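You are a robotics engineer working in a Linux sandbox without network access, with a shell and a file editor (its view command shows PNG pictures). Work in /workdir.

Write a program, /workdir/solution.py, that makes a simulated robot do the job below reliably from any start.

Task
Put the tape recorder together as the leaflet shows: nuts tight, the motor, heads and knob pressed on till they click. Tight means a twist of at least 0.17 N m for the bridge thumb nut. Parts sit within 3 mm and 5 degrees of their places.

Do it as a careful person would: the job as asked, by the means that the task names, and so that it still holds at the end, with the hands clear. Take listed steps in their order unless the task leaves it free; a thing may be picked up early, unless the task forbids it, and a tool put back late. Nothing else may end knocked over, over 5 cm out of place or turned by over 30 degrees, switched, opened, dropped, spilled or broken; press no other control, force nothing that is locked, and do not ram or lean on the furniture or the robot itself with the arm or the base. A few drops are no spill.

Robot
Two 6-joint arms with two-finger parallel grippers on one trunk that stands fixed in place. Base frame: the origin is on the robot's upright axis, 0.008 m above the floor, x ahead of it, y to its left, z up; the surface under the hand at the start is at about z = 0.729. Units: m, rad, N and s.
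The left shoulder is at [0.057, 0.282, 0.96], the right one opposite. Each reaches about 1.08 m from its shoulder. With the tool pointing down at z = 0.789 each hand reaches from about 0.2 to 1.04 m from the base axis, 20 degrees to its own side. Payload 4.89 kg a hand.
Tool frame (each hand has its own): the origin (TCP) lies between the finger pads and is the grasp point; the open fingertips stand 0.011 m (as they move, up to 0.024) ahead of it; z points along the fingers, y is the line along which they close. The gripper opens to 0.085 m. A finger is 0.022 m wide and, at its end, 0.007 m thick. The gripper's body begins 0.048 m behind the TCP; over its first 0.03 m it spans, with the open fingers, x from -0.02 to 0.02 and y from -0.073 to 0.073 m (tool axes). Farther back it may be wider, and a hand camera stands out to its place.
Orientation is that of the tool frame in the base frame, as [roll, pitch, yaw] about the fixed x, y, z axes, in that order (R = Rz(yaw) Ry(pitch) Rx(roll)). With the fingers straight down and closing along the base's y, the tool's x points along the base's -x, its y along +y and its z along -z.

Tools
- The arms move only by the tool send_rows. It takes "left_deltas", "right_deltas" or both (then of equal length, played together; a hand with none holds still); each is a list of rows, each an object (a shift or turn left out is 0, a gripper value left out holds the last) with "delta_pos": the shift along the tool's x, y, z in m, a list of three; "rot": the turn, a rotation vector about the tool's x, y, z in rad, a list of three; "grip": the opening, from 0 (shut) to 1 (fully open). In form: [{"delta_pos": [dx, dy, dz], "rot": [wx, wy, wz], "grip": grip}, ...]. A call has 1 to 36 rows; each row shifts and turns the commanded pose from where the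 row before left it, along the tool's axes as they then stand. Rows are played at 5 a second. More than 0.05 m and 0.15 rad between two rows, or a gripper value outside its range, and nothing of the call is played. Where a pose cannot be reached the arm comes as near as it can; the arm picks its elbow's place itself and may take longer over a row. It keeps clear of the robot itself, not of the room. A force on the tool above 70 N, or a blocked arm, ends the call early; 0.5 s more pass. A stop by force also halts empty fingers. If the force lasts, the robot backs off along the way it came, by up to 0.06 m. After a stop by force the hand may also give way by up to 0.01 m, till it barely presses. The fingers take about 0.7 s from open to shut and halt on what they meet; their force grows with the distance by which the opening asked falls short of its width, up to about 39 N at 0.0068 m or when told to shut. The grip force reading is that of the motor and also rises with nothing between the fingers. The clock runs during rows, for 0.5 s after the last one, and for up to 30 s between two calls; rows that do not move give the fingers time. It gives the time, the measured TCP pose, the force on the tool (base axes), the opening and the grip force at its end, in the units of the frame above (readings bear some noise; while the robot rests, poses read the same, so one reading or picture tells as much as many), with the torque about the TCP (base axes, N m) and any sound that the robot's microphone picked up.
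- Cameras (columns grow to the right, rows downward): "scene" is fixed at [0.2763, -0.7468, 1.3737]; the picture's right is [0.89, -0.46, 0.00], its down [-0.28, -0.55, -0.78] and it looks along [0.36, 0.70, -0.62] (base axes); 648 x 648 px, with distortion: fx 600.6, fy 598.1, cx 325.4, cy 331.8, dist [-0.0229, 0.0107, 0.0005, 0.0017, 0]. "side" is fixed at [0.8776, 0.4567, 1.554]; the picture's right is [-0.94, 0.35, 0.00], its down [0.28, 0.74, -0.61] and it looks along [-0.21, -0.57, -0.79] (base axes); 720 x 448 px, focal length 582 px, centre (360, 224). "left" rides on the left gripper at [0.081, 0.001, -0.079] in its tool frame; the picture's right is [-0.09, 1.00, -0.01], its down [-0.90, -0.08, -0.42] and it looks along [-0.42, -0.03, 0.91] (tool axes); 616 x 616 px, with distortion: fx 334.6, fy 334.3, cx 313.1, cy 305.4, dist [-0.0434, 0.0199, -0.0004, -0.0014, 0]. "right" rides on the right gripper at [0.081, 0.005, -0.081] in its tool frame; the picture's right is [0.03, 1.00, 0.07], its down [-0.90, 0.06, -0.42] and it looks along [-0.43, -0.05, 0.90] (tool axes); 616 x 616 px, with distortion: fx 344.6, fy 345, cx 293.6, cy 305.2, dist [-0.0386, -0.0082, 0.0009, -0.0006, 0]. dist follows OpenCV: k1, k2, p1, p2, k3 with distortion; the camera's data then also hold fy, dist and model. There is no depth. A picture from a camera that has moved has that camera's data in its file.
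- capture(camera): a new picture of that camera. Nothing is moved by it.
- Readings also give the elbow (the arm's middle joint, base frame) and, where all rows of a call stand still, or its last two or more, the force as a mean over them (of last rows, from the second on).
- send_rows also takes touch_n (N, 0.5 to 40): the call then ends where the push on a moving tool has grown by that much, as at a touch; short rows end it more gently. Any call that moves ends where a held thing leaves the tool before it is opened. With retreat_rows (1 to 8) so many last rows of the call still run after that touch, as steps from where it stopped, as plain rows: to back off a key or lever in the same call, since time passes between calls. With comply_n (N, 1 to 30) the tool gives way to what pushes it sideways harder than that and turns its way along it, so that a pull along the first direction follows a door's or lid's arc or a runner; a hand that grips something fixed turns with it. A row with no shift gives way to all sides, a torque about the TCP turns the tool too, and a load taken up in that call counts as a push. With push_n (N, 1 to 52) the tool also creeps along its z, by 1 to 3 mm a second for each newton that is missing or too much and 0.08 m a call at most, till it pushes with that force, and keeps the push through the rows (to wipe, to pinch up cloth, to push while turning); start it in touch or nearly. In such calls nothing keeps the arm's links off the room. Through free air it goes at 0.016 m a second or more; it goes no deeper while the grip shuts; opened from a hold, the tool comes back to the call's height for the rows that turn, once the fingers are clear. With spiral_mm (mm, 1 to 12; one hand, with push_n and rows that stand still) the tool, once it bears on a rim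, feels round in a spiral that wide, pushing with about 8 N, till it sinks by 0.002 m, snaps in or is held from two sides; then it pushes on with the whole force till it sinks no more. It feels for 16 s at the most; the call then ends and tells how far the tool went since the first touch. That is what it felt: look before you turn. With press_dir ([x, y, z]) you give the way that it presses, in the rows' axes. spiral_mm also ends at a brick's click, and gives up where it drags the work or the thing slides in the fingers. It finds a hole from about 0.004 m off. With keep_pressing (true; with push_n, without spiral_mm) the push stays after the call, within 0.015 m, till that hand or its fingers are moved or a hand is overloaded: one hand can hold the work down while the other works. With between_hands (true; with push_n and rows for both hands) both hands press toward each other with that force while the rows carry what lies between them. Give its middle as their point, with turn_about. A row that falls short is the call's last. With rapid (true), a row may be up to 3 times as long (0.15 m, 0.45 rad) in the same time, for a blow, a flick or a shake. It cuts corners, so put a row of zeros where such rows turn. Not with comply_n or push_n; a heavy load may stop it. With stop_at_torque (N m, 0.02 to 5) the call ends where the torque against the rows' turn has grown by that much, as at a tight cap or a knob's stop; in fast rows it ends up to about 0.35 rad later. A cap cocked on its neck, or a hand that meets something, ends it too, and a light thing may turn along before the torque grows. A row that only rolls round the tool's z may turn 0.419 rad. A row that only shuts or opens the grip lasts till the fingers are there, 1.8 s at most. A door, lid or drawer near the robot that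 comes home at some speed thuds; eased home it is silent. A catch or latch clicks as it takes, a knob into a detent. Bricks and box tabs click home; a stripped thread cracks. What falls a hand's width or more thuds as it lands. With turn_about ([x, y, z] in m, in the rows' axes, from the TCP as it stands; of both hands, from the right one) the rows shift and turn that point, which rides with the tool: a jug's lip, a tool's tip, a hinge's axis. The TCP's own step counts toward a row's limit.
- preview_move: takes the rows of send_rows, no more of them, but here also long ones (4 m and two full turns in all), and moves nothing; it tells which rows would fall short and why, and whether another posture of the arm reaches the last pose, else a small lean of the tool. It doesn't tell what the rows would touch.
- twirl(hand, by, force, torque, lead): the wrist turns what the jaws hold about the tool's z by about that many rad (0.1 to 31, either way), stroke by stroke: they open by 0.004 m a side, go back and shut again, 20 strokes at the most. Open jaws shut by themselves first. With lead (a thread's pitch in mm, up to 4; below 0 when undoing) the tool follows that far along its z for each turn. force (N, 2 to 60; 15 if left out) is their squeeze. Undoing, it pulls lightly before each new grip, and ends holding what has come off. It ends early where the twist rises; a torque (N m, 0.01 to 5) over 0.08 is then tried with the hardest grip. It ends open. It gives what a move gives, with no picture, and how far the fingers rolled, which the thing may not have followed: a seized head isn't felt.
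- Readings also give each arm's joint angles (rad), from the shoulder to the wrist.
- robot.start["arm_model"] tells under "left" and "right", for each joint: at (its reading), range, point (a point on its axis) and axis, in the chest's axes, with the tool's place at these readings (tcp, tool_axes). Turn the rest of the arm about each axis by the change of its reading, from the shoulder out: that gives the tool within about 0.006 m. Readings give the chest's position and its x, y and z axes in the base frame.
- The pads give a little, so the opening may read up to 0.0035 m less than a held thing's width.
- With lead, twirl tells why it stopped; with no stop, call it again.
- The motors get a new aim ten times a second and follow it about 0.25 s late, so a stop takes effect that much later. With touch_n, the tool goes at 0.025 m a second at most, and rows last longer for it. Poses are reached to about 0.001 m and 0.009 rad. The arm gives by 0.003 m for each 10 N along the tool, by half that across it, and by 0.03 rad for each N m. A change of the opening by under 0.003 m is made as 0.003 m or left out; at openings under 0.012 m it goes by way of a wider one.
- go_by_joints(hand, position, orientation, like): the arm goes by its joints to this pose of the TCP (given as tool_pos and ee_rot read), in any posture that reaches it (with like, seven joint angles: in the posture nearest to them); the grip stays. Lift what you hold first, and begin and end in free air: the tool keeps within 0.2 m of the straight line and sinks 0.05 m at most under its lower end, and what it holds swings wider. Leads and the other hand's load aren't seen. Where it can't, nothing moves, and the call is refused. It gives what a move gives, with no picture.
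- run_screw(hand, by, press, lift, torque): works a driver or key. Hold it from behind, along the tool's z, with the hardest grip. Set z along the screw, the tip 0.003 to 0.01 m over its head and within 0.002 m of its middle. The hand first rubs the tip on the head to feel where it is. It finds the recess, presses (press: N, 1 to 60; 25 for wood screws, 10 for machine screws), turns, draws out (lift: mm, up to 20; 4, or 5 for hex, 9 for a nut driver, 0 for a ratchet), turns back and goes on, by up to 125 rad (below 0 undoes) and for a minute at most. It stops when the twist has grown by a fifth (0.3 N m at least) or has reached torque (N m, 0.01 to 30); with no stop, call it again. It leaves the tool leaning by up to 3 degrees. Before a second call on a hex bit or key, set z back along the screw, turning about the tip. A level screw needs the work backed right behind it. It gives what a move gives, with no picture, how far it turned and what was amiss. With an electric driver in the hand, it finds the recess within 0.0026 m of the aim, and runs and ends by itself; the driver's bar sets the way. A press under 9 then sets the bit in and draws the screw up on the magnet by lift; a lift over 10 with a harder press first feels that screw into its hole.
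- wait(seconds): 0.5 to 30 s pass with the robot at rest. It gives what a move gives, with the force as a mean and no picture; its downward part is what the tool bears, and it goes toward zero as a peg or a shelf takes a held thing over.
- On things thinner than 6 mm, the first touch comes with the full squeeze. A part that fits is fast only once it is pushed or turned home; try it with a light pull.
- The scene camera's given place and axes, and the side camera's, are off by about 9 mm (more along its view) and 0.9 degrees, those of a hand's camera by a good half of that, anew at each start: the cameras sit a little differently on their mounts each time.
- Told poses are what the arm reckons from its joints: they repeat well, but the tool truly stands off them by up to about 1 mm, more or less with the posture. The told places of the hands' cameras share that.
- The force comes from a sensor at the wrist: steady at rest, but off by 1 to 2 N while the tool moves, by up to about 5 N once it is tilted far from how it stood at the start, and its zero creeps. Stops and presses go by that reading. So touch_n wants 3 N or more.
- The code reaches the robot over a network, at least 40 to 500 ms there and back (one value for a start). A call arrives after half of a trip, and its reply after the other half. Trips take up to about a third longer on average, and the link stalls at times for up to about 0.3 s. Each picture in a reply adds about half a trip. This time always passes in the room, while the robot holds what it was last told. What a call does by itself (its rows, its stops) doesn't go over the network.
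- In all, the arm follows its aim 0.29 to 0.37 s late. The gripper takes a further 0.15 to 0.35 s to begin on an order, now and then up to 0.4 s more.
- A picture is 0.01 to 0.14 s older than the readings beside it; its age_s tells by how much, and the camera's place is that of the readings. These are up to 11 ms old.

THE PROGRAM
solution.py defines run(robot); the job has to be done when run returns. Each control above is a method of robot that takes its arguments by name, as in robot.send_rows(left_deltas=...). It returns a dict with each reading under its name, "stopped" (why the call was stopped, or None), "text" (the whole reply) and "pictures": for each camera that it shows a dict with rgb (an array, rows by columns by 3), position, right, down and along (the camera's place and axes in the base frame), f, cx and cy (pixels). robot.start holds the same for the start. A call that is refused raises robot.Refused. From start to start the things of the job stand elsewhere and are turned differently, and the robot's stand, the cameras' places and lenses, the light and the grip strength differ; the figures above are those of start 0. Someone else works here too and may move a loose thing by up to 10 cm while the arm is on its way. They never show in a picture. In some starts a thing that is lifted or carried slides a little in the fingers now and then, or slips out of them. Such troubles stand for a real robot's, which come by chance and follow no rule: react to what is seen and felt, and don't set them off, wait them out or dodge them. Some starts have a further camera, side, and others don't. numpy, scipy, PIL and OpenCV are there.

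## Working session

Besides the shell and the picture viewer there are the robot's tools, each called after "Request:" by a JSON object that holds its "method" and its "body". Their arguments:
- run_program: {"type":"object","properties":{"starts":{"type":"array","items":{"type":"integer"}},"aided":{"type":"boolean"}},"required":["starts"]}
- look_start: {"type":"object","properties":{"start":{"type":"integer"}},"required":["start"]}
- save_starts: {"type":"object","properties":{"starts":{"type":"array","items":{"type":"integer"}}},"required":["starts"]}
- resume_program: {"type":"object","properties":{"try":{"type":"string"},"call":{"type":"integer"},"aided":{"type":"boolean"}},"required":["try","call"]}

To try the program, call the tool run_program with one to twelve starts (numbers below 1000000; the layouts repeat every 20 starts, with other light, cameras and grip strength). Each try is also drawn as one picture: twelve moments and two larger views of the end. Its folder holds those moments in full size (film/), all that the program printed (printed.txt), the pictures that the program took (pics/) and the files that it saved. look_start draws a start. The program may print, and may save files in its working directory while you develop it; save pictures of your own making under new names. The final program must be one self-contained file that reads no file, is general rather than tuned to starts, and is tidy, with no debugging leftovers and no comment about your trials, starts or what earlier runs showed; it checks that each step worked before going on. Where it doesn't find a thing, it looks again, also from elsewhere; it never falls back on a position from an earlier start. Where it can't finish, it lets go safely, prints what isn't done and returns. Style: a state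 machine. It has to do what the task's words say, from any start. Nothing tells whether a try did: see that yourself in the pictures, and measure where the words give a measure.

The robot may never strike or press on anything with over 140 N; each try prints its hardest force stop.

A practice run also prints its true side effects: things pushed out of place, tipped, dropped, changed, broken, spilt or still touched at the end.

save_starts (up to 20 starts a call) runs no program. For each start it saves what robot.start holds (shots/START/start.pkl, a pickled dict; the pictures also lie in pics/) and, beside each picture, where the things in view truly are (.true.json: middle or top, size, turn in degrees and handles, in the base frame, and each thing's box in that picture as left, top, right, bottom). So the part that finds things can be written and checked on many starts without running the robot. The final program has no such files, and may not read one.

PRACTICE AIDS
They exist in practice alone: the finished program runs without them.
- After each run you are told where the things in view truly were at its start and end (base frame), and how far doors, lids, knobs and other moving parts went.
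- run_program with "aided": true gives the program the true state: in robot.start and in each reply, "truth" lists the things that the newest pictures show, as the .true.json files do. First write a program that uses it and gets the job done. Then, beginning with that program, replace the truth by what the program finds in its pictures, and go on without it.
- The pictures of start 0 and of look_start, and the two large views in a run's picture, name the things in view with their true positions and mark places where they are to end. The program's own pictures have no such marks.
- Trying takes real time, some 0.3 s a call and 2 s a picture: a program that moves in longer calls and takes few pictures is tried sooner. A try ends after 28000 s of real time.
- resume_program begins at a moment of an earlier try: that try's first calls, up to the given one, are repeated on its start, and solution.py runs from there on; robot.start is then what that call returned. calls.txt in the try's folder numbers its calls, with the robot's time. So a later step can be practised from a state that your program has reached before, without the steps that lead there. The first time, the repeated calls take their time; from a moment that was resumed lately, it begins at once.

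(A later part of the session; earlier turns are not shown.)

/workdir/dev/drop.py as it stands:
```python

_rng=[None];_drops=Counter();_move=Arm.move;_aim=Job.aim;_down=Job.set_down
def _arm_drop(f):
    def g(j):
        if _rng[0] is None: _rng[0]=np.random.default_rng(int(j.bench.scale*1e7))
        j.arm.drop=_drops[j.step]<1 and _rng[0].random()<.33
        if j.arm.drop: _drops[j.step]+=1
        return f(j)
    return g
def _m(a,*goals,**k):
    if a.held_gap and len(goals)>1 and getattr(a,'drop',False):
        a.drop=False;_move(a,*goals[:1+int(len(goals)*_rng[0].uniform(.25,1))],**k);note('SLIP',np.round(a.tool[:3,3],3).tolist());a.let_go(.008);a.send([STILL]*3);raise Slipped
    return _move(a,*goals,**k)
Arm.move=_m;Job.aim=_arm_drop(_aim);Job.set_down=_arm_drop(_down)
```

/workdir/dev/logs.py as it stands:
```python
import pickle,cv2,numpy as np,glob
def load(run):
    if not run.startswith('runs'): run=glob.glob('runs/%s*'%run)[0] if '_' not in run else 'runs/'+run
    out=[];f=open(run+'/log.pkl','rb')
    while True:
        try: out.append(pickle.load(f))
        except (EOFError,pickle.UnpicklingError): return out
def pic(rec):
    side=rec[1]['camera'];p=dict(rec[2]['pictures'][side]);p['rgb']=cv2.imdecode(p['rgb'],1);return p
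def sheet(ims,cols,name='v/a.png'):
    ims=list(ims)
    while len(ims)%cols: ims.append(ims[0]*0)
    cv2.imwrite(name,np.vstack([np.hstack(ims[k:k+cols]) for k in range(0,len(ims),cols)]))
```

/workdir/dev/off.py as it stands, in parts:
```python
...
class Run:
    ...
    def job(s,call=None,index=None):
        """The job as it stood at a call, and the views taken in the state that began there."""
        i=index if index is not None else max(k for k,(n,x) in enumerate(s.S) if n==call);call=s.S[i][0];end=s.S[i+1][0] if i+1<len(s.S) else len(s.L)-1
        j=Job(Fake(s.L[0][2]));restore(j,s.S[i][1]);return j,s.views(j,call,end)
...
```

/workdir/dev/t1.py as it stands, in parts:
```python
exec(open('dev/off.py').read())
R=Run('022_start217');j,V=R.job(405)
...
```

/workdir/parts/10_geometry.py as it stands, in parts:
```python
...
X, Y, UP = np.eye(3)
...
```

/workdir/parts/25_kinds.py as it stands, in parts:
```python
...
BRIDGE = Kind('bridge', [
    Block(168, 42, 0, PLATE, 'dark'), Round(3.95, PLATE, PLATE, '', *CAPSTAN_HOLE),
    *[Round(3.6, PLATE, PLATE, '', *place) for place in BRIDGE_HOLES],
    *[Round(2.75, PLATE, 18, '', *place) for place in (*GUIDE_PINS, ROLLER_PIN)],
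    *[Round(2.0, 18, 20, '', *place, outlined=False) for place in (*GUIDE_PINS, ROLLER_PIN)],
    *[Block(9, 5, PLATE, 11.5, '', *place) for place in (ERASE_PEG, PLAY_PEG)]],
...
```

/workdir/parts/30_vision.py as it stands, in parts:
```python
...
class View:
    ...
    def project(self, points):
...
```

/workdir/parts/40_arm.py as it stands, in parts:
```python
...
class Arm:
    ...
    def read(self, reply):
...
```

Request:
{"method": "run_program", "body": {"starts": [300,301,302,303,304,305,306,307,308,309,310,311], "aided": true}}

```text
start 300: the program ran to its end; ended at 1606 s after 849 calls; force stops 0; side effects: none; picture: runs/023_start300/film.png
truly, at the start (base frame, m): tape recorder case middle [0.676, -0.162, 0.762], turned -93.0 degrees; capstan flywheel middle [0.513, 0.063, 0.749], turned -39.0 degrees; idler wheel middle [0.606, -0.342, 0.735], turned -169.0 degrees; reel platter middle [0.591, 0.211, 0.737], turned -2.0 degrees; reel platter middle [0.503, -0.004, 0.737], turned 64.0 degrees; head bridge middle [0.794, 0.11, 0.738], turned 4.0 degrees; pinch roller middle [0.497, -0.397, 0.735], turned -3.0 degrees; tape guide middle [0.486, -0.158, 0.736], turned 28.0 degrees; tape guide middle [0.562, -0.231, 0.736], turned 146.0 degrees; full tape reel middle [0.804, -0.007, 0.735], turned -10.0 degrees; empty tape reel middle [0.615, 0.019, 0.735], turned 39.0 degrees; tape motor middle [0.673, 0.205, 0.743], turned 108.0 degrees; bridge thumb nut middle [0.584, 0.155, 0.736], turned -109.0 degrees; bridge thumb nut middle [0.52, -0.23, 0.736], turned 69.0 degrees; erase head middle [0.812, -0.319, 0.735], turned 160.0 degrees; play head middle [0.615, 0.095, 0.735], turned 7.0 degrees
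truly, at the end (base frame, m): tape recorder case middle [0.675, -0.162, 0.762], turned -93.0 degrees; capstan flywheel middle [0.649, -0.192, 0.78], turned -82.0 degrees; idler wheel middle [0.664, -0.156, 0.767], turned -93.0 degrees; reel platter middle [0.711, -0.21, 0.769], turned -123.0 degrees; reel platter middle [0.716, -0.118, 0.769], turned 50.0 degrees; head bridge middle [0.641, -0.161, 0.786], turned -93.0 degrees; pinch roller middle [0.497, -0.397, 0.735], turned -3.0 degrees; tape guide middle [0.486, -0.158, 0.736], turned 28.0 degrees; tape guide middle [0.562, -0.231, 0.736], turned 146.0 degrees; full tape reel middle [0.804, -0.007, 0.735], turned -10.0 degrees; empty tape reel middle [0.615, 0.019, 0.735], turned 39.0 degrees; tape motor middle [0.673, -0.136, 0.756], turned 85.0 degrees; bridge thumb nut middle [0.573, -0.149, 0.738], turned 12.0 degrees; bridge thumb nut middle [0.642, -0.093, 0.789], turned -109.0 degrees; erase head middle [0.812, -0.319, 0.735], turned 160.0 degrees; play head middle [0.615, 0.095, 0.735], turned 7.0 degrees
Not fitted: thumb nut, play head, erase head, tape guide, tape guide, pinch roller, empty reel, full reel, knob
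left 9 t1606 motor:CHECK>PRESS platter:AIM>HUNT(slip) thumb nut:AIM>HUNT(slip) thumb nut:INSPECT>INSPECT*9 thumb nut:INSPECT>TAKE_STOCK*5

start 301: the program ran to its end; ended at 2379 s after 1168 calls; force stops 0; side effects: none; picture: runs/023_start301/film.png
truly, at the start (base frame, m): tape recorder case middle [0.636, 0.173, 0.778], turned -77.0 degrees; capstan flywheel middle [0.724, 0.495, 0.763], turned 103.0 degrees; idler wheel middle [0.5, -0.103, 0.749], turned -115.0 degrees; reel platter middle [0.509, 0.018, 0.752], turned 124.0 degrees; reel platter middle [0.636, 0.387, 0.752], turned 92.0 degrees; head bridge middle [0.482, 0.148, 0.762], turned -76.0 degrees; pinch roller middle [0.453, 0.016, 0.749], turned -81.0 degrees; tape guide middle [0.786, 0.066, 0.75], turned 140.0 degrees; tape guide middle [0.579, 0.358, 0.75], turned 102.0 degrees; full tape reel middle [0.599, -0.117, 0.749], turned 10.0 degrees; empty tape reel middle [0.811, -0.031, 0.749], turned 127.0 degrees; tape motor middle [0.636, 0.447, 0.758], turned 46.0 degrees; bridge thumb nut middle [0.707, -0.003, 0.75], turned 81.0 degrees; bridge thumb nut middle [0.49, 0.328, 0.75], turned 95.0 degrees; erase head middle [0.398, 0.266, 0.749], turned 177.0 degrees; play head middle [0.754, 0.042, 0.749], turned -178.0 degrees
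truly, at the end (base frame, m): tape recorder case middle [0.635, 0.173, 0.778], turned -77.0 degrees; capstan flywheel middle [0.618, 0.135, 0.796], turned 22.0 degrees; idler wheel middle [0.622, 0.176, 0.783], turned -58.0 degrees; reel platter middle [0.663, 0.23, 0.785], turned 135.0 degrees; reel platter middle [0.685, 0.135, 0.785], turned -175.0 degrees; head bridge middle [0.599, 0.164, 0.803], turned -77.0 degrees; pinch roller middle [0.453, 0.016, 0.749], turned -81.0 degrees; tape guide middle [0.786, 0.066, 0.75], turned 140.0 degrees; tape guide middle [0.579, 0.358, 0.75], turned 102.0 degrees; full tape reel middle [0.599, -0.117, 0.749], turned 10.0 degrees; empty tape reel middle [0.811, -0.031, 0.749], turned 127.0 degrees; tape motor middle [0.625, 0.198, 0.771], turned 89.0 degrees; bridge thumb nut middle [0.613, 0.096, 0.805], turned -71.0 degrees; bridge thumb nut middle [0.581, 0.232, 0.805], turned 163.0 degrees; erase head middle [0.398, 0.266, 0.749], turned 177.0 degrees; play head middle [0.677, 0.055, 0.751], turned 159.0 degrees
solution.py:2056: RuntimeWarning: invalid value encountered in arccos
  wrap(Planner,'plan',lambda *a:time.process_time(),lambda p,m,s,*a:note('plan %.1f'%p.cost,*([p.arm.side,'seat' if p.to_seat else 'mat','g%.1f'%p.grasp.cost,'lean %.0f>%.0f'%(np.arccos(-p.pick[2,2])/DEG,np.arccos(min(1,-p.put[2,2]))/DEG)] if p.arm else []),'%.0fs'%(time.process_time()-m)))
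Not fitted: play head, erase head, tape guide, tape guide, pinch roller, empty reel, full reel, knob
left 8 t2379 motor:SET_DOWN>HUNT(slip)*2 motor:AIM>HUNT(slip) flywheel:AIM>HUNT(slip) idler:GRASP>INSPECT idler:INSPECT>HUNT platter:AIM>HUNT(slip) thumb nut:AIM>HUNT(slip) play head:AIM>HUNT(slip) play head:GRASP>RECOVER*17 play head:RECOVER>INSPECT*17

start 302: the program ran to its end; ended at 2964 s after 1387 calls; force stops 0; side effects: none; picture: runs/023_start302/film.png
truly, at the start (base frame, m): tape recorder case middle [0.653, 0.117, 0.774], turned -75.0 degrees; capstan flywheel middle [0.727, 0.399, 0.759], turned 121.0 degrees; idler wheel middle [0.636, -0.242, 0.745], turned -154.0 degrees; reel platter middle [0.657, 0.375, 0.748], turned -166.0 degrees; reel platter middle [0.518, -0.117, 0.748], turned 172.0 degrees; head bridge middle [0.508, 0.011, 0.758], turned -74.0 degrees; pinch roller middle [0.634, 0.254, 0.745], turned 23.0 degrees; tape guide middle [0.604, -0.27, 0.746], turned 166.0 degrees; tape guide middle [0.611, 0.309, 0.746], turned -52.0 degrees; full tape reel middle [0.812, 0.063, 0.745], turned 0.0 degrees; empty tape reel middle [0.789, -0.081, 0.745], turned 62.0 degrees; tape motor middle [0.726, 0.311, 0.754], turned 40.0 degrees; bridge thumb nut middle [0.458, -0.025, 0.746], turned -31.0 degrees; bridge thumb nut middle [0.667, -0.094, 0.746], turned -37.0 degrees; erase head middle [0.514, -0.207, 0.745], turned 147.0 degrees; play head middle [0.725, -0.234, 0.745], turned 4.0 degrees
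truly, at the end (base frame, m): tape recorder case middle [0.651, 0.116, 0.774], turned -75.0 degrees; capstan flywheel middle [0.635, 0.078, 0.792], turned 145.0 degrees; idler wheel middle [0.638, 0.119, 0.778], turned -63.0 degrees; reel platter middle [0.677, 0.174, 0.78], turned 179.0 degrees; reel platter middle [0.703, 0.081, 0.78], turned 177.0 degrees; head bridge middle [0.615, 0.107, 0.799], turned -75.0 degrees; pinch roller middle [0.622, 0.075, 0.8], turned 81.0 degrees; tape guide middle [0.641, 0.058, 0.8], turned -118.0 degrees; tape guide middle [0.614, 0.159, 0.8], turned -149.0 degrees; full tape reel middle [0.677, 0.174, 0.795], turned 14.0 degrees; empty tape reel middle [0.703, 0.081, 0.795], turned 79.0 degrees; tape motor middle [0.64, 0.141, 0.766], turned -171.0 degrees; bridge thumb nut middle [0.595, 0.173, 0.801], turned 142.0 degrees; bridge thumb nut middle [0.632, 0.039, 0.801], turned -158.0 degrees; erase head middle [0.615, 0.135, 0.803], turned 105.0 degrees; play head middle [0.622, 0.109, 0.802], turned -75.0 degrees
Not fitted: knob
left 1 t2964 motor:GRASP>INSPECT motor:INSPECT>HUNT flywheel:AIM>HUNT(slip) idler:AIM>HUNT(slip) full reel:AIM>HUNT(slip) knob:AIM>HUNT(slip) knob:INSPECT>INSPECT*9 knob:INSPECT>TAKE_STOCK*5

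start 303: the program ran to its end; ended at 1653 s after 904 calls; force stops 0; side effects: none; picture: runs/023_start303/film.png
truly, at the start (base frame, m): tape recorder case middle [0.718, 0.128, 0.776], turned -87.0 degrees; capstan flywheel middle [0.655, 0.342, 0.76], turned -158.0 degrees; idler wheel middle [0.762, -0.101, 0.744], turned 15.0 degrees; reel platter middle [0.564, 0.288, 0.747], turned -139.0 degrees; reel platter middle [0.556, 0.217, 0.747], turned 90.0 degrees; head bridge middle [0.513, -0.097, 0.749], turned -71.0 degrees; pinch roller middle [0.608, 0.053, 0.745], turned 16.0 degrees; tape guide middle [0.863, -0.216, 0.745], turned -179.0 degrees; tape guide middle [0.687, -0.094, 0.745], turned 76.0 degrees; full tape reel middle [0.795, 0.379, 0.744], turned -78.0 degrees; empty tape reel middle [0.701, -0.186, 0.744], turned -49.0 degrees; tape motor middle [0.555, 0.35, 0.754], turned -108.0 degrees; bridge thumb nut middle [0.474, 0.101, 0.746], turned 43.0 degrees; bridge thumb nut middle [0.826, -0.053, 0.746], turned -5.0 degrees; erase head middle [0.592, -0.005, 0.745], turned -131.0 degrees; play head middle [0.504, 0.221, 0.745], turned -30.0 degrees
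truly, at the end (base frame, m): tape recorder case middle [0.715, 0.128, 0.776], turned -86.0 degrees; capstan flywheel middle [0.69, 0.091, 0.795], turned 146.0 degrees; idler wheel middle [0.702, 0.134, 0.781], turned 68.0 degrees; reel platter middle [0.755, 0.183, 0.793], turned -85.0 degrees; reel platter middle [0.728, 0.198, 0.781], turned 50.0 degrees; head bridge middle [0.513, -0.097, 0.749], turned -71.0 degrees; pinch roller middle [0.608, 0.053, 0.745], turned 16.0 degrees; tape guide middle [0.863, -0.216, 0.745], turned -179.0 degrees; tape guide middle [0.687, -0.094, 0.745], turned 76.0 degrees; full tape reel middle [0.795, 0.379, 0.744], turned -78.0 degrees; empty tape reel middle [0.701, -0.186, 0.744], turned -49.0 degrees; tape motor middle [0.708, 0.157, 0.768], turned -46.0 degrees; bridge thumb nut middle [0.474, 0.101, 0.746], turned 43.0 degrees; bridge thumb nut middle [0.826, -0.053, 0.746], turned -5.0 degrees; erase head middle [0.592, -0.005, 0.745], turned -131.0 degrees; play head middle [0.504, 0.221, 0.745], turned -30.0 degrees
Not fitted: platter, platter, bridge, thumb nut, thumb nut, play head, erase head, tape guide, tape guide, pinch roller, empty reel, full reel, knob
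left 13 t1653 flywheel:AIM>HUNT(slip) platter:AIM>HUNT(slip) platter:INSERT>RECOVER*6 platter:CHECK>INSPECT*6

start 304: the program ran to its end; ended at 1451 s after 713 calls; force stops 0; side effects: ck leaflet was pushed out of place; picture: runs/023_start304/film.png
truly, at the start (base frame, m): tape recorder case middle [0.743, 0.084, 0.784], turned -103.0 degrees; capstan flywheel middle [0.764, 0.282, 0.768], turned 78.0 degrees; idler wheel middle [0.534, -0.117, 0.753], turned 90.0 degrees; reel platter middle [0.598, -0.07, 0.756], turned -167.0 degrees; reel platter middle [0.748, -0.082, 0.756], turned 11.0 degrees; head bridge middle [0.548, 0.066, 0.766], turned -82.0 degrees; pinch roller middle [0.576, -0.236, 0.753], turned -46.0 degrees; tape guide middle [0.55, 0.18, 0.754], turned 96.0 degrees; tape guide middle [0.87, 0.033, 0.754], turned 108.0 degrees; full tape reel middle [0.677, -0.154, 0.753], turned -130.0 degrees; empty tape reel middle [0.852, -0.141, 0.753], turned 48.0 degrees; tape motor middle [0.622, 0.28, 0.762], turned 46.0 degrees; bridge thumb nut middle [0.951, 0.295, 0.754], turned 44.0 degrees; bridge thumb nut middle [0.539, 0.304, 0.754], turned 6.0 degrees; erase head middle [0.599, -0.128, 0.753], turned -104.0 degrees; play head middle [0.563, 0.403, 0.753], turned 59.0 degrees
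truly, at the end (base frame, m): tape recorder case middle [0.743, 0.084, 0.784], turned -103.0 degrees; capstan flywheel middle [0.708, 0.056, 0.805], turned 61.0 degrees; idler wheel middle [0.732, 0.094, 0.79], turned 119.0 degrees; reel platter middle [0.774, 0.023, 0.792], turned -103.0 degrees; reel platter middle [0.798, 0.126, 0.792], turned 89.0 degrees; head bridge middle [0.633, 0.092, 0.794], turned -43.0 degrees; pinch roller middle [0.576, -0.236, 0.753], turned -46.0 degrees; tape guide middle [0.55, 0.18, 0.754], turned 96.0 degrees; tape guide middle [0.87, 0.033, 0.754], turned 108.0 degrees; full tape reel middle [0.677, -0.154, 0.753], turned -130.0 degrees; empty tape reel middle [0.852, -0.141, 0.753], turned 48.0 degrees; tape motor middle [0.745, 0.114, 0.777], turned 64.0 degrees; bridge thumb nut middle [0.951, 0.295, 0.754], turned 44.0 degrees; bridge thumb nut middle [0.539, 0.304, 0.754], turned 6.0 degrees; erase head middle [0.599, -0.128, 0.753], turned -104.0 degrees; play head middle [0.563, 0.403, 0.753], turned 59.0 degrees
solution.py:2056: RuntimeWarning: invalid value encountered in arccos
  wrap(Planner,'plan',lambda *a:time.process_time(),lambda p,m,s,*a:note('plan %.1f'%p.cost,*([p.arm.side,'seat' if p.to_seat else 'mat','g%.1f'%p.grasp.cost,'lean %.0f>%.0f'%(np.arccos(-p.pick[2,2])/DEG,np.arccos(min(1,-p.put[2,2]))/DEG)] if p.arm else []),'%.0fs'%(time.process_time()-m)))
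Not fitted: bridge, thumb nut, thumb nut, play head, erase head, tape guide, tape guide, pinch roller, empty reel, full reel, knob
left 11 t1451 motor:SET_DOWN>HUNT(slip) platter:AIM>HUNT(slip) bridge:AIM>HUNT(slip) bridge:CHOOSE>TAKE_STOCK*5

start 305: the program ran to its end; ended at 1877 s after 914 calls; force stops 0; side effects: none; picture: runs/023_start305/film.png
truly, at the start (base frame, m): tape recorder case middle [0.819, -0.041, 0.765], turned -97.0 degrees; capstan flywheel middle [0.888, 0.121, 0.751], turned 80.0 degrees; idler wheel middle [0.871, -0.361, 0.737], turned 53.0 degrees; reel platter middle [0.809, -0.206, 0.74], turned 89.0 degrees; reel platter middle [0.878, 0.215, 0.74], turned 53.0 degrees; head bridge middle [0.622, 0.02, 0.747], turned -89.0 degrees; pinch roller middle [0.677, -0.302, 0.738], turned 99.0 degrees; tape guide middle [0.649, -0.206, 0.738], turned 176.0 degrees; tape guide middle [0.784, -0.319, 0.738], turned -100.0 degrees; full tape reel middle [0.69, 0.21, 0.737], turned 5.0 degrees; empty tape reel middle [0.722, -0.384, 0.737], turned 11.0 degrees; tape motor middle [0.758, 0.133, 0.746], turned -96.0 degrees; bridge thumb nut middle [0.808, 0.169, 0.739], turned -86.0 degrees; bridge thumb nut middle [0.612, -0.267, 0.739], turned -29.0 degrees; erase head middle [0.589, -0.292, 0.738], turned 32.0 degrees; play head middle [0.637, 0.219, 0.738], turned 23.0 degrees
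truly, at the end (base frame, m): tape recorder case middle [0.818, -0.041, 0.765], turned -97.0 degrees; capstan flywheel middle [0.79, -0.069, 0.783], turned 150.0 degrees; idler wheel middle [0.808, -0.034, 0.77], turned 126.0 degrees; reel platter middle [0.862, 0.0, 0.772], turned 92.0 degrees; reel platter middle [0.851, -0.092, 0.772], turned 26.0 degrees; head bridge middle [0.782, -0.037, 0.789], turned -97.0 degrees; pinch roller middle [0.778, -0.068, 0.791], turned 76.0 degrees; tape guide middle [0.8, 0.009, 0.791], turned -128.0 degrees; tape guide middle [0.787, -0.09, 0.791], turned -41.0 degrees; full tape reel middle [0.863, 0.0, 0.786], turned -3.0 degrees; empty tape reel middle [0.85, -0.093, 0.786], turned 33.0 degrees; tape motor middle [0.817, -0.015, 0.758], turned -84.0 degrees; bridge thumb nut middle [0.789, 0.03, 0.792], turned -35.0 degrees; bridge thumb nut middle [0.772, -0.103, 0.792], turned 59.0 degrees; erase head middle [0.793, -0.012, 0.793], turned 82.0 degrees; play head middle [0.79, -0.038, 0.793], turned 82.0 degrees
left 0 t1876 motor:SET_DOWN>HUNT(slip)

start 306: the program ran to its end; ended at 1990 s after 964 calls; force stops 0; side effects: none; picture: runs/023_start306/film.png
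truly, at the start (base frame, m): tape recorder case middle [0.759, 0.235, 0.772], turned -71.0 degrees; capstan flywheel middle [0.809, 0.527, 0.757], turned 106.0 degrees; idler wheel middle [0.68, 0.008, 0.743], turned -90.0 degrees; reel platter middle [0.609, -0.073, 0.746], turned 143.0 degrees; reel platter middle [0.675, 0.067, 0.746], turned -32.0 degrees; head bridge middle [0.57, 0.185, 0.756], turned -79.0 degrees; pinch roller middle [0.65, 0.381, 0.743], turned 11.0 degrees; tape guide middle [0.612, 0.402, 0.744], turned 64.0 degrees; tape guide middle [0.756, 0.502, 0.744], turned 126.0 degrees; full tape reel middle [0.76, 0.052, 0.743], turned 149.0 degrees; empty tape reel middle [0.901, 0.015, 0.743], turned 81.0 degrees; tape motor middle [0.523, 0.307, 0.752], turned -125.0 degrees; bridge thumb nut middle [0.66, -0.068, 0.744], turned 110.0 degrees; bridge thumb nut middle [0.561, -0.121, 0.744], turned -22.0 degrees; erase head middle [0.575, 0.502, 0.743], turned 52.0 degrees; play head middle [0.677, 0.503, 0.743], turned 141.0 degrees
truly, at the end (base frame, m): tape recorder case middle [0.758, 0.235, 0.772], turned -71.0 degrees; capstan flywheel middle [0.744, 0.194, 0.791], turned 34.0 degrees; idler wheel middle [0.745, 0.237, 0.777], turned -152.0 degrees; reel platter middle [0.812, 0.201, 0.779], turned 161.0 degrees; reel platter middle [0.781, 0.294, 0.779], turned 69.0 degrees; head bridge middle [0.722, 0.223, 0.798], turned -71.0 degrees; pinch roller middle [0.732, 0.191, 0.799], turned -87.0 degrees; tape guide middle [0.718, 0.275, 0.799], turned 1.0 degrees; tape guide middle [0.751, 0.174, 0.799], turned 154.0 degrees; full tape reel middle [0.781, 0.294, 0.794], turned -173.0 degrees; empty tape reel middle [0.812,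 0.201, 0.794], turned 90.0 degrees; tape motor middle [0.745, 0.259, 0.765], turned 127.0 degrees; bridge thumb nut middle [0.698, 0.289, 0.8], turned 19.0 degrees; bridge thumb nut middle [0.743, 0.155, 0.8], turned 110.0 degrees; erase head middle [0.721, 0.251, 0.801], turned -72.0 degrees; play head middle [0.729, 0.225, 0.801], turned -72.0 degrees
left 0 t1990 motor:SET_DOWN>HUNT(slip) thumb nut:AIM>HUNT(slip) pinch roller:AIM>HUNT(slip)

start 307: the program ran to its end; ended at 2628 s after 1248 calls; force stops 0; side effects: none; picture: runs/023_start307/film.png
truly, at the start (base frame, m): tape recorder case middle [0.771, 0.051, 0.777], turned -60.0 degrees; capstan flywheel middle [0.966, 0.366, 0.761], turned -54.0 degrees; idler wheel middle [0.644, -0.191, 0.746], turned 159.0 degrees; reel platter middle [0.794, -0.174, 0.749], turned 39.0 degrees; reel platter middle [0.702, -0.131, 0.749], turned 32.0 degrees; head bridge middle [0.619, 0.007, 0.759], turned 103.0 degrees; pinch roller middle [0.697, 0.219, 0.747], turned 117.0 degrees; tape guide middle [0.753, -0.188, 0.747], turned 159.0 degrees; tape guide middle [0.598, 0.251, 0.747], turned -168.0 degrees; full tape reel middle [0.868, -0.179, 0.746], turned 156.0 degrees; empty tape reel middle [0.848, -0.264, 0.746], turned -69.0 degrees; tape motor middle [0.894, 0.237, 0.756], turned -165.0 degrees; bridge thumb nut middle [0.675, 0.247, 0.748], turned 1.0 degrees; bridge thumb nut middle [0.813, 0.31, 0.748], turned 24.0 degrees; erase head middle [0.854, -0.092, 0.747], turned -85.0 degrees; play head middle [0.676, -0.293, 0.747], turned 137.0 degrees
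truly, at the end (base frame, m): tape recorder case middle [0.77, 0.051, 0.777], turned -61.0 degrees; capstan flywheel middle [0.764, 0.008, 0.796], turned -44.0 degrees; idler wheel middle [0.756, 0.051, 0.782], turned -122.0 degrees; reel platter middle [0.832, 0.028, 0.784], turned -95.0 degrees; reel platter middle [0.782, 0.116, 0.784], turned 51.0 degrees; head bridge middle [0.736, 0.031, 0.803], turned -61.0 degrees; pinch roller middle [0.752, 0.001, 0.804], turned 139.0 degrees; tape guide middle [0.721, 0.083, 0.805], turned 105.0 degrees; tape guide middle [0.775, -0.012, 0.805], turned 31.0 degrees; full tape reel middle [0.782, 0.116, 0.799], turned -170.0 degrees; empty tape reel middle [0.832, 0.028, 0.799], turned -43.0 degrees; tape motor middle [0.752, 0.074, 0.769], turned 38.0 degrees; bridge thumb nut middle [0.699, 0.095, 0.805], turned 6.0 degrees; bridge thumb nut middle [0.77, -0.032, 0.805], turned -49.0 degrees; erase head middle [0.729, 0.06, 0.806], turned 119.0 degrees; play head middle [0.743, 0.035, 0.806], turned -61.0 degrees
left 0 t2628 motor:SET_DOWN>HUNT(slip) platter:AIM>HUNT(slip) bridge:AIM>HUNT(slip) erase head:SET_DOWN>HUNT(slip) erase head:GRASP>RECOVER*2 erase head:RECOVER>INSPECT*2 tape guide:AIM>HUNT(slip) full reel:AIM>HUNT(slip)

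start 308: the program ran to its end; ended at 1691 s after 779 calls; force stops 0; side effects: none; picture: runs/023_start308/film.png
truly, at the start (base frame, m): tape recorder case middle [0.679, -0.028, 0.78], turned 173.0 degrees; capstan flywheel middle [0.564, 0.168, 0.765], turned 58.0 degrees; idler wheel middle [0.483, 0.085, 0.751], turned -71.0 degrees; reel platter middle [0.511, 0.235, 0.754], turned -128.0 degrees; reel platter middle [0.752, -0.253, 0.754], turned -170.0 degrees; head bridge middle [0.491, -0.095, 0.764], turned -76.0 degrees; pinch roller middle [0.722, -0.378, 0.751], turned 78.0 degrees; tape guide middle [0.545, -0.253, 0.752], turned -82.0 degrees; tape guide middle [0.77, -0.39, 0.752], turned 75.0 degrees; full tape reel middle [0.672, -0.263, 0.751], turned 100.0 degrees; empty tape reel middle [0.663, -0.397, 0.751], turned -95.0 degrees; tape motor middle [0.685, 0.25, 0.76], turned 49.0 degrees; bridge thumb nut middle [0.689, 0.13, 0.752], turned -64.0 degrees; bridge thumb nut middle [0.453, 0.2, 0.752], turned 162.0 degrees; erase head middle [0.721, 0.074, 0.751], turned -143.0 degrees; play head middle [0.795, -0.268, 0.751], turned 94.0 degrees
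truly, at the end (base frame, m): tape recorder case middle [0.678, -0.026, 0.78], turned 173.0 degrees; capstan flywheel middle [0.649, 0.003, 0.798], turned 23.0 degrees; idler wheel middle [0.685, -0.016, 0.784], turned -71.0 degrees; reel platter middle [0.721, -0.072, 0.786], turned -144.0 degrees; reel platter middle [0.626, -0.061, 0.786], turned -165.0 degrees; head bridge middle [0.683, 0.011, 0.805], turned 173.0 degrees; pinch roller middle [0.722, -0.378, 0.751], turned 78.0 degrees; tape guide middle [0.545, -0.253, 0.752], turned -82.0 degrees; tape guide middle [0.77, -0.39, 0.752], turned 75.0 degrees; full tape reel middle [0.672, -0.263, 0.751], turned 100.0 degrees; empty tape reel middle [0.663, -0.397, 0.751], turned -95.0 degrees; tape motor middle [0.705, -0.025, 0.772], turned 165.0 degrees; bridge thumb nut middle [0.735, 0.056, 0.752], turned 166.0 degrees; bridge thumb nut middle [0.751, 0.004, 0.807], turned -72.0 degrees; erase head middle [0.721, 0.074, 0.751], turned -143.0 degrees; play head middle [0.795, -0.268, 0.751], turned 94.0 degrees
Not fitted: thumb nut, play head, erase head, tape guide, tape guide, pinch roller, empty reel, full reel, knob
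left 9 t1691 platter:AIM>HUNT(slip) thumb nut:AIM>HUNT(slip) thumb nut:GRASP>RECOVER*20 thumb nut:RECOVER>INSPECT*20

start 309: the program ran to its end; ended at 2775 s after 1348 calls; force stops 0; side effects: none; picture: runs/023_start309/film.png
truly, at the start (base frame, m): tape recorder case middle [0.746, -0.083, 0.763], turned -92.0 degrees; capstan flywheel middle [0.606, 0.096, 0.749], turned -53.0 degrees; idler wheel middle [0.674, 0.063, 0.734], turned -33.0 degrees; reel platter middle [0.53, -0.434, 0.737], turned -65.0 degrees; reel platter middle [0.56, -0.282, 0.737], turned 107.0 degrees; head bridge middle [0.622, -0.039, 0.744], turned -91.0 degrees; pinch roller middle [0.627, -0.384, 0.735], turned 55.0 degrees; tape guide middle [0.698, -0.335, 0.735], turned 88.0 degrees; tape guide middle [0.879, -0.272, 0.735], turned 4.0 degrees; full tape reel middle [0.565, 0.182, 0.734], turned -46.0 degrees; empty tape reel middle [0.857, 0.103, 0.734], turned -180.0 degrees; tape motor middle [0.544, -0.018, 0.743], turned 142.0 degrees; bridge thumb nut middle [0.546, -0.14, 0.736], turned -136.0 degrees; bridge thumb nut middle [0.879, -0.091, 0.736], turned 9.0 degrees; erase head middle [0.696, -0.426, 0.735], turned 153.0 degrees; play head middle [0.714, -0.304, 0.735], turned 66.0 degrees
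truly, at the end (base frame, m): tape recorder case middle [0.744, -0.083, 0.763], turned -92.0 degrees; capstan flywheel middle [0.718, -0.114, 0.781], turned -119.0 degrees; idler wheel middle [0.733, -0.076, 0.767], turned -115.0 degrees; reel platter middle [0.785, -0.037, 0.769], turned 23.0 degrees; reel platter middle [0.782, -0.131, 0.769], turned 170.0 degrees; head bridge middle [0.707, -0.081, 0.787], turned -92.0 degrees; pinch roller middle [0.705, -0.113, 0.789], turned 45.0 degrees; tape guide middle [0.718, -0.134, 0.789], turned 35.0 degrees; tape guide middle [0.721, -0.032, 0.789], turned 91.0 degrees; full tape reel middle [0.785, -0.037, 0.784], turned -57.0 degrees; empty tape reel middle [0.782, -0.131, 0.784], turned -65.0 degrees; tape motor middle [0.741, -0.056, 0.756], turned 49.0 degrees; bridge thumb nut middle [0.709, -0.013, 0.79], turned 59.0 degrees; bridge thumb nut middle [0.704, -0.149, 0.79], turned -78.0 degrees; erase head middle [0.716, -0.055, 0.791], turned -91.0 degrees; play head middle [0.715, -0.081, 0.791], turned 88.0 degrees
left 0 t2775 motor:SET_DOWN>HUNT(slip) motor:GRASP>INSPECT flywheel:GRASP>INSPECT flywheel:INSPECT>HUNT platter:AIM>HUNT(slip) thumb nut:AIM>HUNT(slip) thumb nut:INSPECT>INSPECT thumb nut:INSPECT>TAKE_STOCK erase head:CHECK>HUNT tape guide:AIM>HUNT(slip) empty reel:AIM>HUNT(slip)

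start 310: the program ran to its end; ended at 2744 s after 1142 calls; force stops 0; side effects: none; picture: runs/023_start310/film.png
truly, at the start (base frame, m): tape recorder case middle [0.732, -0.189, 0.763], turned -101.0 degrees; capstan flywheel middle [0.69, 0.05, 0.748], turned 80.0 degrees; idler wheel middle [0.655, -0.348, 0.733], turned 113.0 degrees; reel platter middle [0.499, -0.3, 0.736], turned 61.0 degrees; reel platter middle [0.586, -0.328, 0.736], turned 164.0 degrees; head bridge middle [0.553, -0.161, 0.746], turned -98.0 degrees; pinch roller middle [0.509, -0.428, 0.734], turned -171.0 degrees; tape guide middle [0.621, 0.185, 0.734], turned -176.0 degrees; tape guide middle [0.499, -0.086, 0.734], turned -37.0 degrees; full tape reel middle [0.576, 0.143, 0.733], turned 20.0 degrees; empty tape reel middle [0.694, -0.442, 0.733], turned -46.0 degrees; tape motor middle [0.799, -0.015, 0.743], turned -127.0 degrees; bridge thumb nut middle [0.547, -0.002, 0.735], turned -171.0 degrees; bridge thumb nut middle [0.62, -0.124, 0.735], turned -87.0 degrees; erase head middle [0.498, -0.38, 0.734], turned -83.0 degrees; play head middle [0.593, -0.472, 0.734], turned 162.0 degrees
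truly, at the end (base frame, m): tape recorder case middle [0.73, -0.19, 0.763], turned -101.0 degrees; capstan flywheel middle [0.698, -0.218, 0.782], turned 59.0 degrees; idler wheel middle [0.719, -0.181, 0.768], turned 82.0 degrees; reel platter middle [0.761, -0.246, 0.77], turned 62.0 degrees; reel platter middle [0.78, -0.148, 0.77], turned 174.0 degrees; head bridge middle [0.692, -0.182, 0.789], turned -101.0 degrees; pinch roller middle [0.685, -0.216, 0.791], turned 177.0 degrees; tape guide middle [0.694, -0.239, 0.791], turned 132.0 degrees; tape guide middle [0.714, -0.134, 0.791], turned -5.0 degrees; full tape reel middle [0.78, -0.148, 0.785], turned -11.0 degrees; empty tape reel middle [0.762, -0.246, 0.785], turned -37.0 degrees; tape motor middle [0.73, -0.162, 0.756], turned 131.0 degrees; bridge thumb nut middle [0.677, -0.253, 0.792], turned 131.0 degrees; bridge thumb nut middle [0.703, -0.112, 0.792], turned 179.0 degrees; erase head middle [0.704, -0.156, 0.793], turned -101.0 degrees; play head middle [0.699, -0.184, 0.793], turned -100.0 degrees
left 0 t2744 idler:AIM>HUNT(slip) platter:GRASP>INSPECT platter:INSPECT>HUNT bridge:AIM>HUNT(slip) play head:SET_DOWN>HUNT(slip) play head:GRASP>RECOVER play head:RECOVER>INSPECT erase head:GRASP>RECOVER erase head:RECOVER>INSPECT erase head:AIM>HUNT(slip) tape guide:AIM>HUNT(slip)

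start 311: the program ran to its end; ended at 2780 s after 1230 calls; force stops 0; side effects: none; picture: runs/023_start311/film.png
truly, at the start (base frame, m): tape recorder case middle [0.668, -0.081, 0.776], turned -115.0 degrees; capstan flywheel middle [0.964, 0.132, 0.761], turned 30.0 degrees; idler wheel middle [0.641, 0.166, 0.746], turned 11.0 degrees; reel platter middle [0.558, 0.251, 0.749], turned 149.0 degrees; reel platter middle [0.469, 0.129, 0.749], turned -48.0 degrees; head bridge middle [0.534, 0.015, 0.757], turned 62.0 degrees; pinch roller middle [0.429, -0.276, 0.746], turned 26.0 degrees; tape guide middle [0.425, -0.072, 0.747], turned 105.0 degrees; tape guide middle [0.424, -0.202, 0.747], turned 12.0 degrees; full tape reel middle [0.699, -0.312, 0.746], turned -147.0 degrees; empty tape reel middle [0.652, -0.411, 0.746], turned 108.0 degrees; tape motor middle [0.778, 0.169, 0.755], turned -6.0 degrees; bridge thumb nut middle [0.594, 0.15, 0.747], turned 141.0 degrees; bridge thumb nut middle [0.513, -0.348, 0.747], turned 173.0 degrees; erase head middle [0.578, -0.204, 0.746], turned -98.0 degrees; play head middle [0.784, -0.119, 0.746], turned -118.0 degrees
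truly, at the end (base frame, m): tape recorder case middle [0.668, -0.081, 0.776], turned -116.0 degrees; capstan flywheel middle [0.629, -0.101, 0.795], turned 7.0 degrees; idler wheel middle [0.659, -0.071, 0.781], turned 116.0 degrees; reel platter middle [0.727, -0.054, 0.783], turned 141.0 degrees; reel platter middle [0.684, -0.145, 0.783], turned 23.0 degrees; head bridge middle [0.633, -0.065, 0.802], turned -116.0 degrees; pinch roller middle [0.618, -0.096, 0.803], turned -12.0 degrees; tape guide middle [0.667, -0.024, 0.804], turned 134.0 degrees; tape guide middle [0.621, -0.122, 0.804], turned 58.0 degrees; full tape reel middle [0.727, -0.054, 0.798], turned -132.0 degrees; empty tape reel middle [0.684, -0.145, 0.798], turned 132.0 degrees; tape motor middle [0.676, -0.054, 0.768], turned 76.0 degrees; bridge thumb nut middle [0.662, 0.001, 0.804], turned 3.0 degrees; bridge thumb nut middle [0.6, -0.129, 0.804], turned -160.0 degrees; erase head middle [0.652, -0.044, 0.805], turned -116.0 degrees; play head middle [0.64, -0.069, 0.805], turned -115.0 degrees
left 0 t2780 motor:SET_DOWN>HUNT(slip) flywheel:AIM>HUNT(slip)*2 idler:AIM>HUNT(slip) platter:AIM>HUNT(slip) platter:SET_DOWN>HUNT(slip) play head:AIM>HUNT(slip) erase head:SET_DOWN>HUNT(slip) knob:AIM>HUNT(slip)
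```

```bash
cd /workdir; for r in 300 301 302 308; do echo == $r; awk '/SLIP/{n=NR} {a[NR]=$0} END{for(i=n;i<n+8;i++) if(a[i]!~/CHOOSE>|RECOVER>/) print a[i]}' runs/023_start$r/trace.txt | cut -c1-215; done
```

```text
== 300
477 t896 thumb nut AIM>HUNT: SLIP [0.63, -0.185, 0.841] TRUE (-56.3 36.3 -79.9) t47 y0
481 t914 thumb nut HUNT>CHOOSE: case (1.5 -0.2 0.6) -0.1 s0.64 ; seek 26s 0.32(574.9 -149.5 8.5) t50 0.27(576.7 -146.6 3.6) t24 0.16(573.3 -145.3 6.8) t179 0.15(572.2 -151.6 9.2) t90
493 t957 thumb nut INSPECT>INSPECT: loc s0.43 (-1.6 0.8 -0.6) tilt 44 turn 8; plan inf 0s TRUE (-0.3 -0.2 0.5) t47 y0
503 t972 thumb nut INSPECT>TAKE_STOCK: loc s0.42 (-0.0 -0.0 -0.4) tilt 44 turn 2; plan inf 0s TRUE (-0.3 -0.2 0.9) t47 y0
511 t1053 thumb nut TAKE_STOCK>CHOOSE: case (-1.5 0.3 -0.6) 0.1 s0.69 ; stock 9 empt 0.61 pinc 0.60 full 0.57 play 0.57 eras 0.55 knob 0.51 tape 0.45 thum 0.21 tape 0.19; seek 13s 0.39(573.9 -148.8 7.7) t46 0.21(907
569 t1099 thumb nut INSPECT>INSPECT: loc s0.45 (-0.7 0.2 -0.2) tilt 43 turn 152; plan inf 1s TRUE (-0.3 -0.4 0.8) t47 y0
== 301
827 t1680 play head AIM>HUNT: SLIP [0.678, 0.056, 0.829] TRUE (-1.6 -0.9 -56.8) t0 y174
831 t1699 play head HUNT>CHOOSE: case (0.6 0.2 -0.0) -0.0 s0.67 ; seek 2s 0.43(676.7 55.4 7.5) t1 0.22(676.9 57.3 7.7) t92 0.17(667.1 41.3 7.2) t180 0.16(663.6 52.6 10.9) t89
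843 t1724 play head INSPECT>GRASP: loc s0.39 (-0.0 0.1 0.2) tilt 1 turn 2; plan 7.2 left mat g1.0 lean 20>20 2s TRUE (0.3 -0.5 0.6) t0 y0
855 t1740 play head GRASP>RECOVER: fit play (-0.1 0.0 -0.0) <-0.1 0.0 0.2>; s0.49 TRUE (0.4 -0.4 0.6) t0 y0
862 t1764 play head INSPECT>GRASP: loc s0.37 (0.1 0.0 0.1) tilt 1 turn 1; plan 9.2 left mat g1.0 lean 20>20 2s TRUE (0.3 -0.4 0.5) t0 y0
874 t1780 play head GRASP>RECOVER: fit play (-0.0 -0.3 0.0) <-0.2 -0.0 0.5>; s0.50 TRUE (0.6 -0.5 0.5) t0 y0
== 302
1025 t2226 knob AIM>HUNT: SLIP [0.666, 0.064, 0.852]
1029 t2247 knob HUNT>CHOOSE: case (0.0 0.0 0.0) 0.0 s0.67 ; seek 2s 0.37(659.8 30.9 38.7) t179 0.13(747.6 106.9 6.3) t1 0.23(675.1 273.0 5.8) t135
1041 t2264 knob INSPECT>INSPECT: loc s0.35 (0.1 0.1 0.2) tilt 179 turn 0; plan inf 1s
1049 t2280 knob INSPECT>TAKE_STOCK: loc s0.38 (-0.0 -0.3 0.1) tilt 178 turn 1; plan inf 1s
1057 t2376 knob TAKE_STOCK>CHOOSE: case (-0.0 -0.2 -0.0) 0.0 s0.71 ; stock 1; seek 10s 0.40(660.0 31.6 39.4) t179 0.13(692.1 160.1 70.1) t68
1115 t2412 knob INSPECT>INSPECT: loc s0.37 (-0.1 -0.3 -0.0) tilt 179 turn 1; plan inf 1s
== 308
370 t639 thumb nut AIM>HUNT: SLIP [0.745, 0.012, 0.859] TRUE (-10.4 44.5 -83.3) t0 y0
374 t659 thumb nut HUNT>CHOOSE: case (0.6 1.3 -0.2) 0.2 s0.67 ; seek 2s 0.49(734.5 55.7 6.9) t0 0.18(738.6 55.6 7.1) t180 0.18(726.5 49.0 10.4) t90 0.20(736.0 -150.1 8.8) t180
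386 t674 thumb nut INSPECT>GRASP: loc s0.59 (-0.2 0.2 -0.3) tilt 1 turn 0; plan 0.0 left seat g0.0 lean 1>0 0s TRUE (0.3 0.3 0.0) t0 y0
394 t689 thumb nut GRASP>AIM: fit thum (0.0 0.0 -0.0) <-0.0 -0.0 0.0>; s0.54 TRUE (-0.7 -0.7 8.0) t0 y0
402 t705 thumb nut AIM>INSERT: case (-0.0 -0.1 0.1) -0.0 s0.59 ; case (0.0 0.2 -0.2) 0.0 s0.61 ; held s0.68 (-0.2 -0.0 -0.0) TRUE (-0.3 -0.2 0.7) t1 y0
411 t712 thumb nut INSERT>CHECK: settle3 (0.5 -0.3 -0.3); sink 7.7T TRUE (-0.7 -0.6 -0.0) t0 y0
416 t722 thumb nut CHECK>TIGHTEN: case (-0.2 0.2 0.2) 0.0 s0.59 ; fit thum (0.2 -0.1 -0.2) <-0.6 -1.0 0.0>; s0.37 TRUE (-0.7 -0.4 -0.1) t0 y0
```

```bash
cd /workdir && cat > dev/d1.py <<'E'
exec(open('dev/off.py').read())
ims=[]
for r in sys.argv[1:]:
    R=Run(r);i=max(k for k,l in enumerate(R.T) if 'SLIP' in l);k=next((k for k in range(i,len(R.T)) if 'INSPECT>' in R.T[k]),i+1)
    j,V=R.job(index=k);p=j.part
    for v in V[:2]:
        c=v.project(p.middle*(1,1,0)+UP*(j.bench.level+.02));h=110 if p.kind is not BRIDGE else 170
        im=cv2.resize(cv2.getRectSubPix(v.raw[:,:,::-1].copy(),(2*h,2*h),tuple(map(float,c)))[::-1,::-1],(330,330),interpolation=cv2.INTER_CUBIC).copy();cv2.putText(im,r[-3:],(3,14),0,.5,(0,255,255),1);ims.append(im)
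sheet(ims,4)
E
python dev/d1.py 023_start300 023_start301 023_start302 023_start308 023_start303 023_start304
```

```text
(no output)
```

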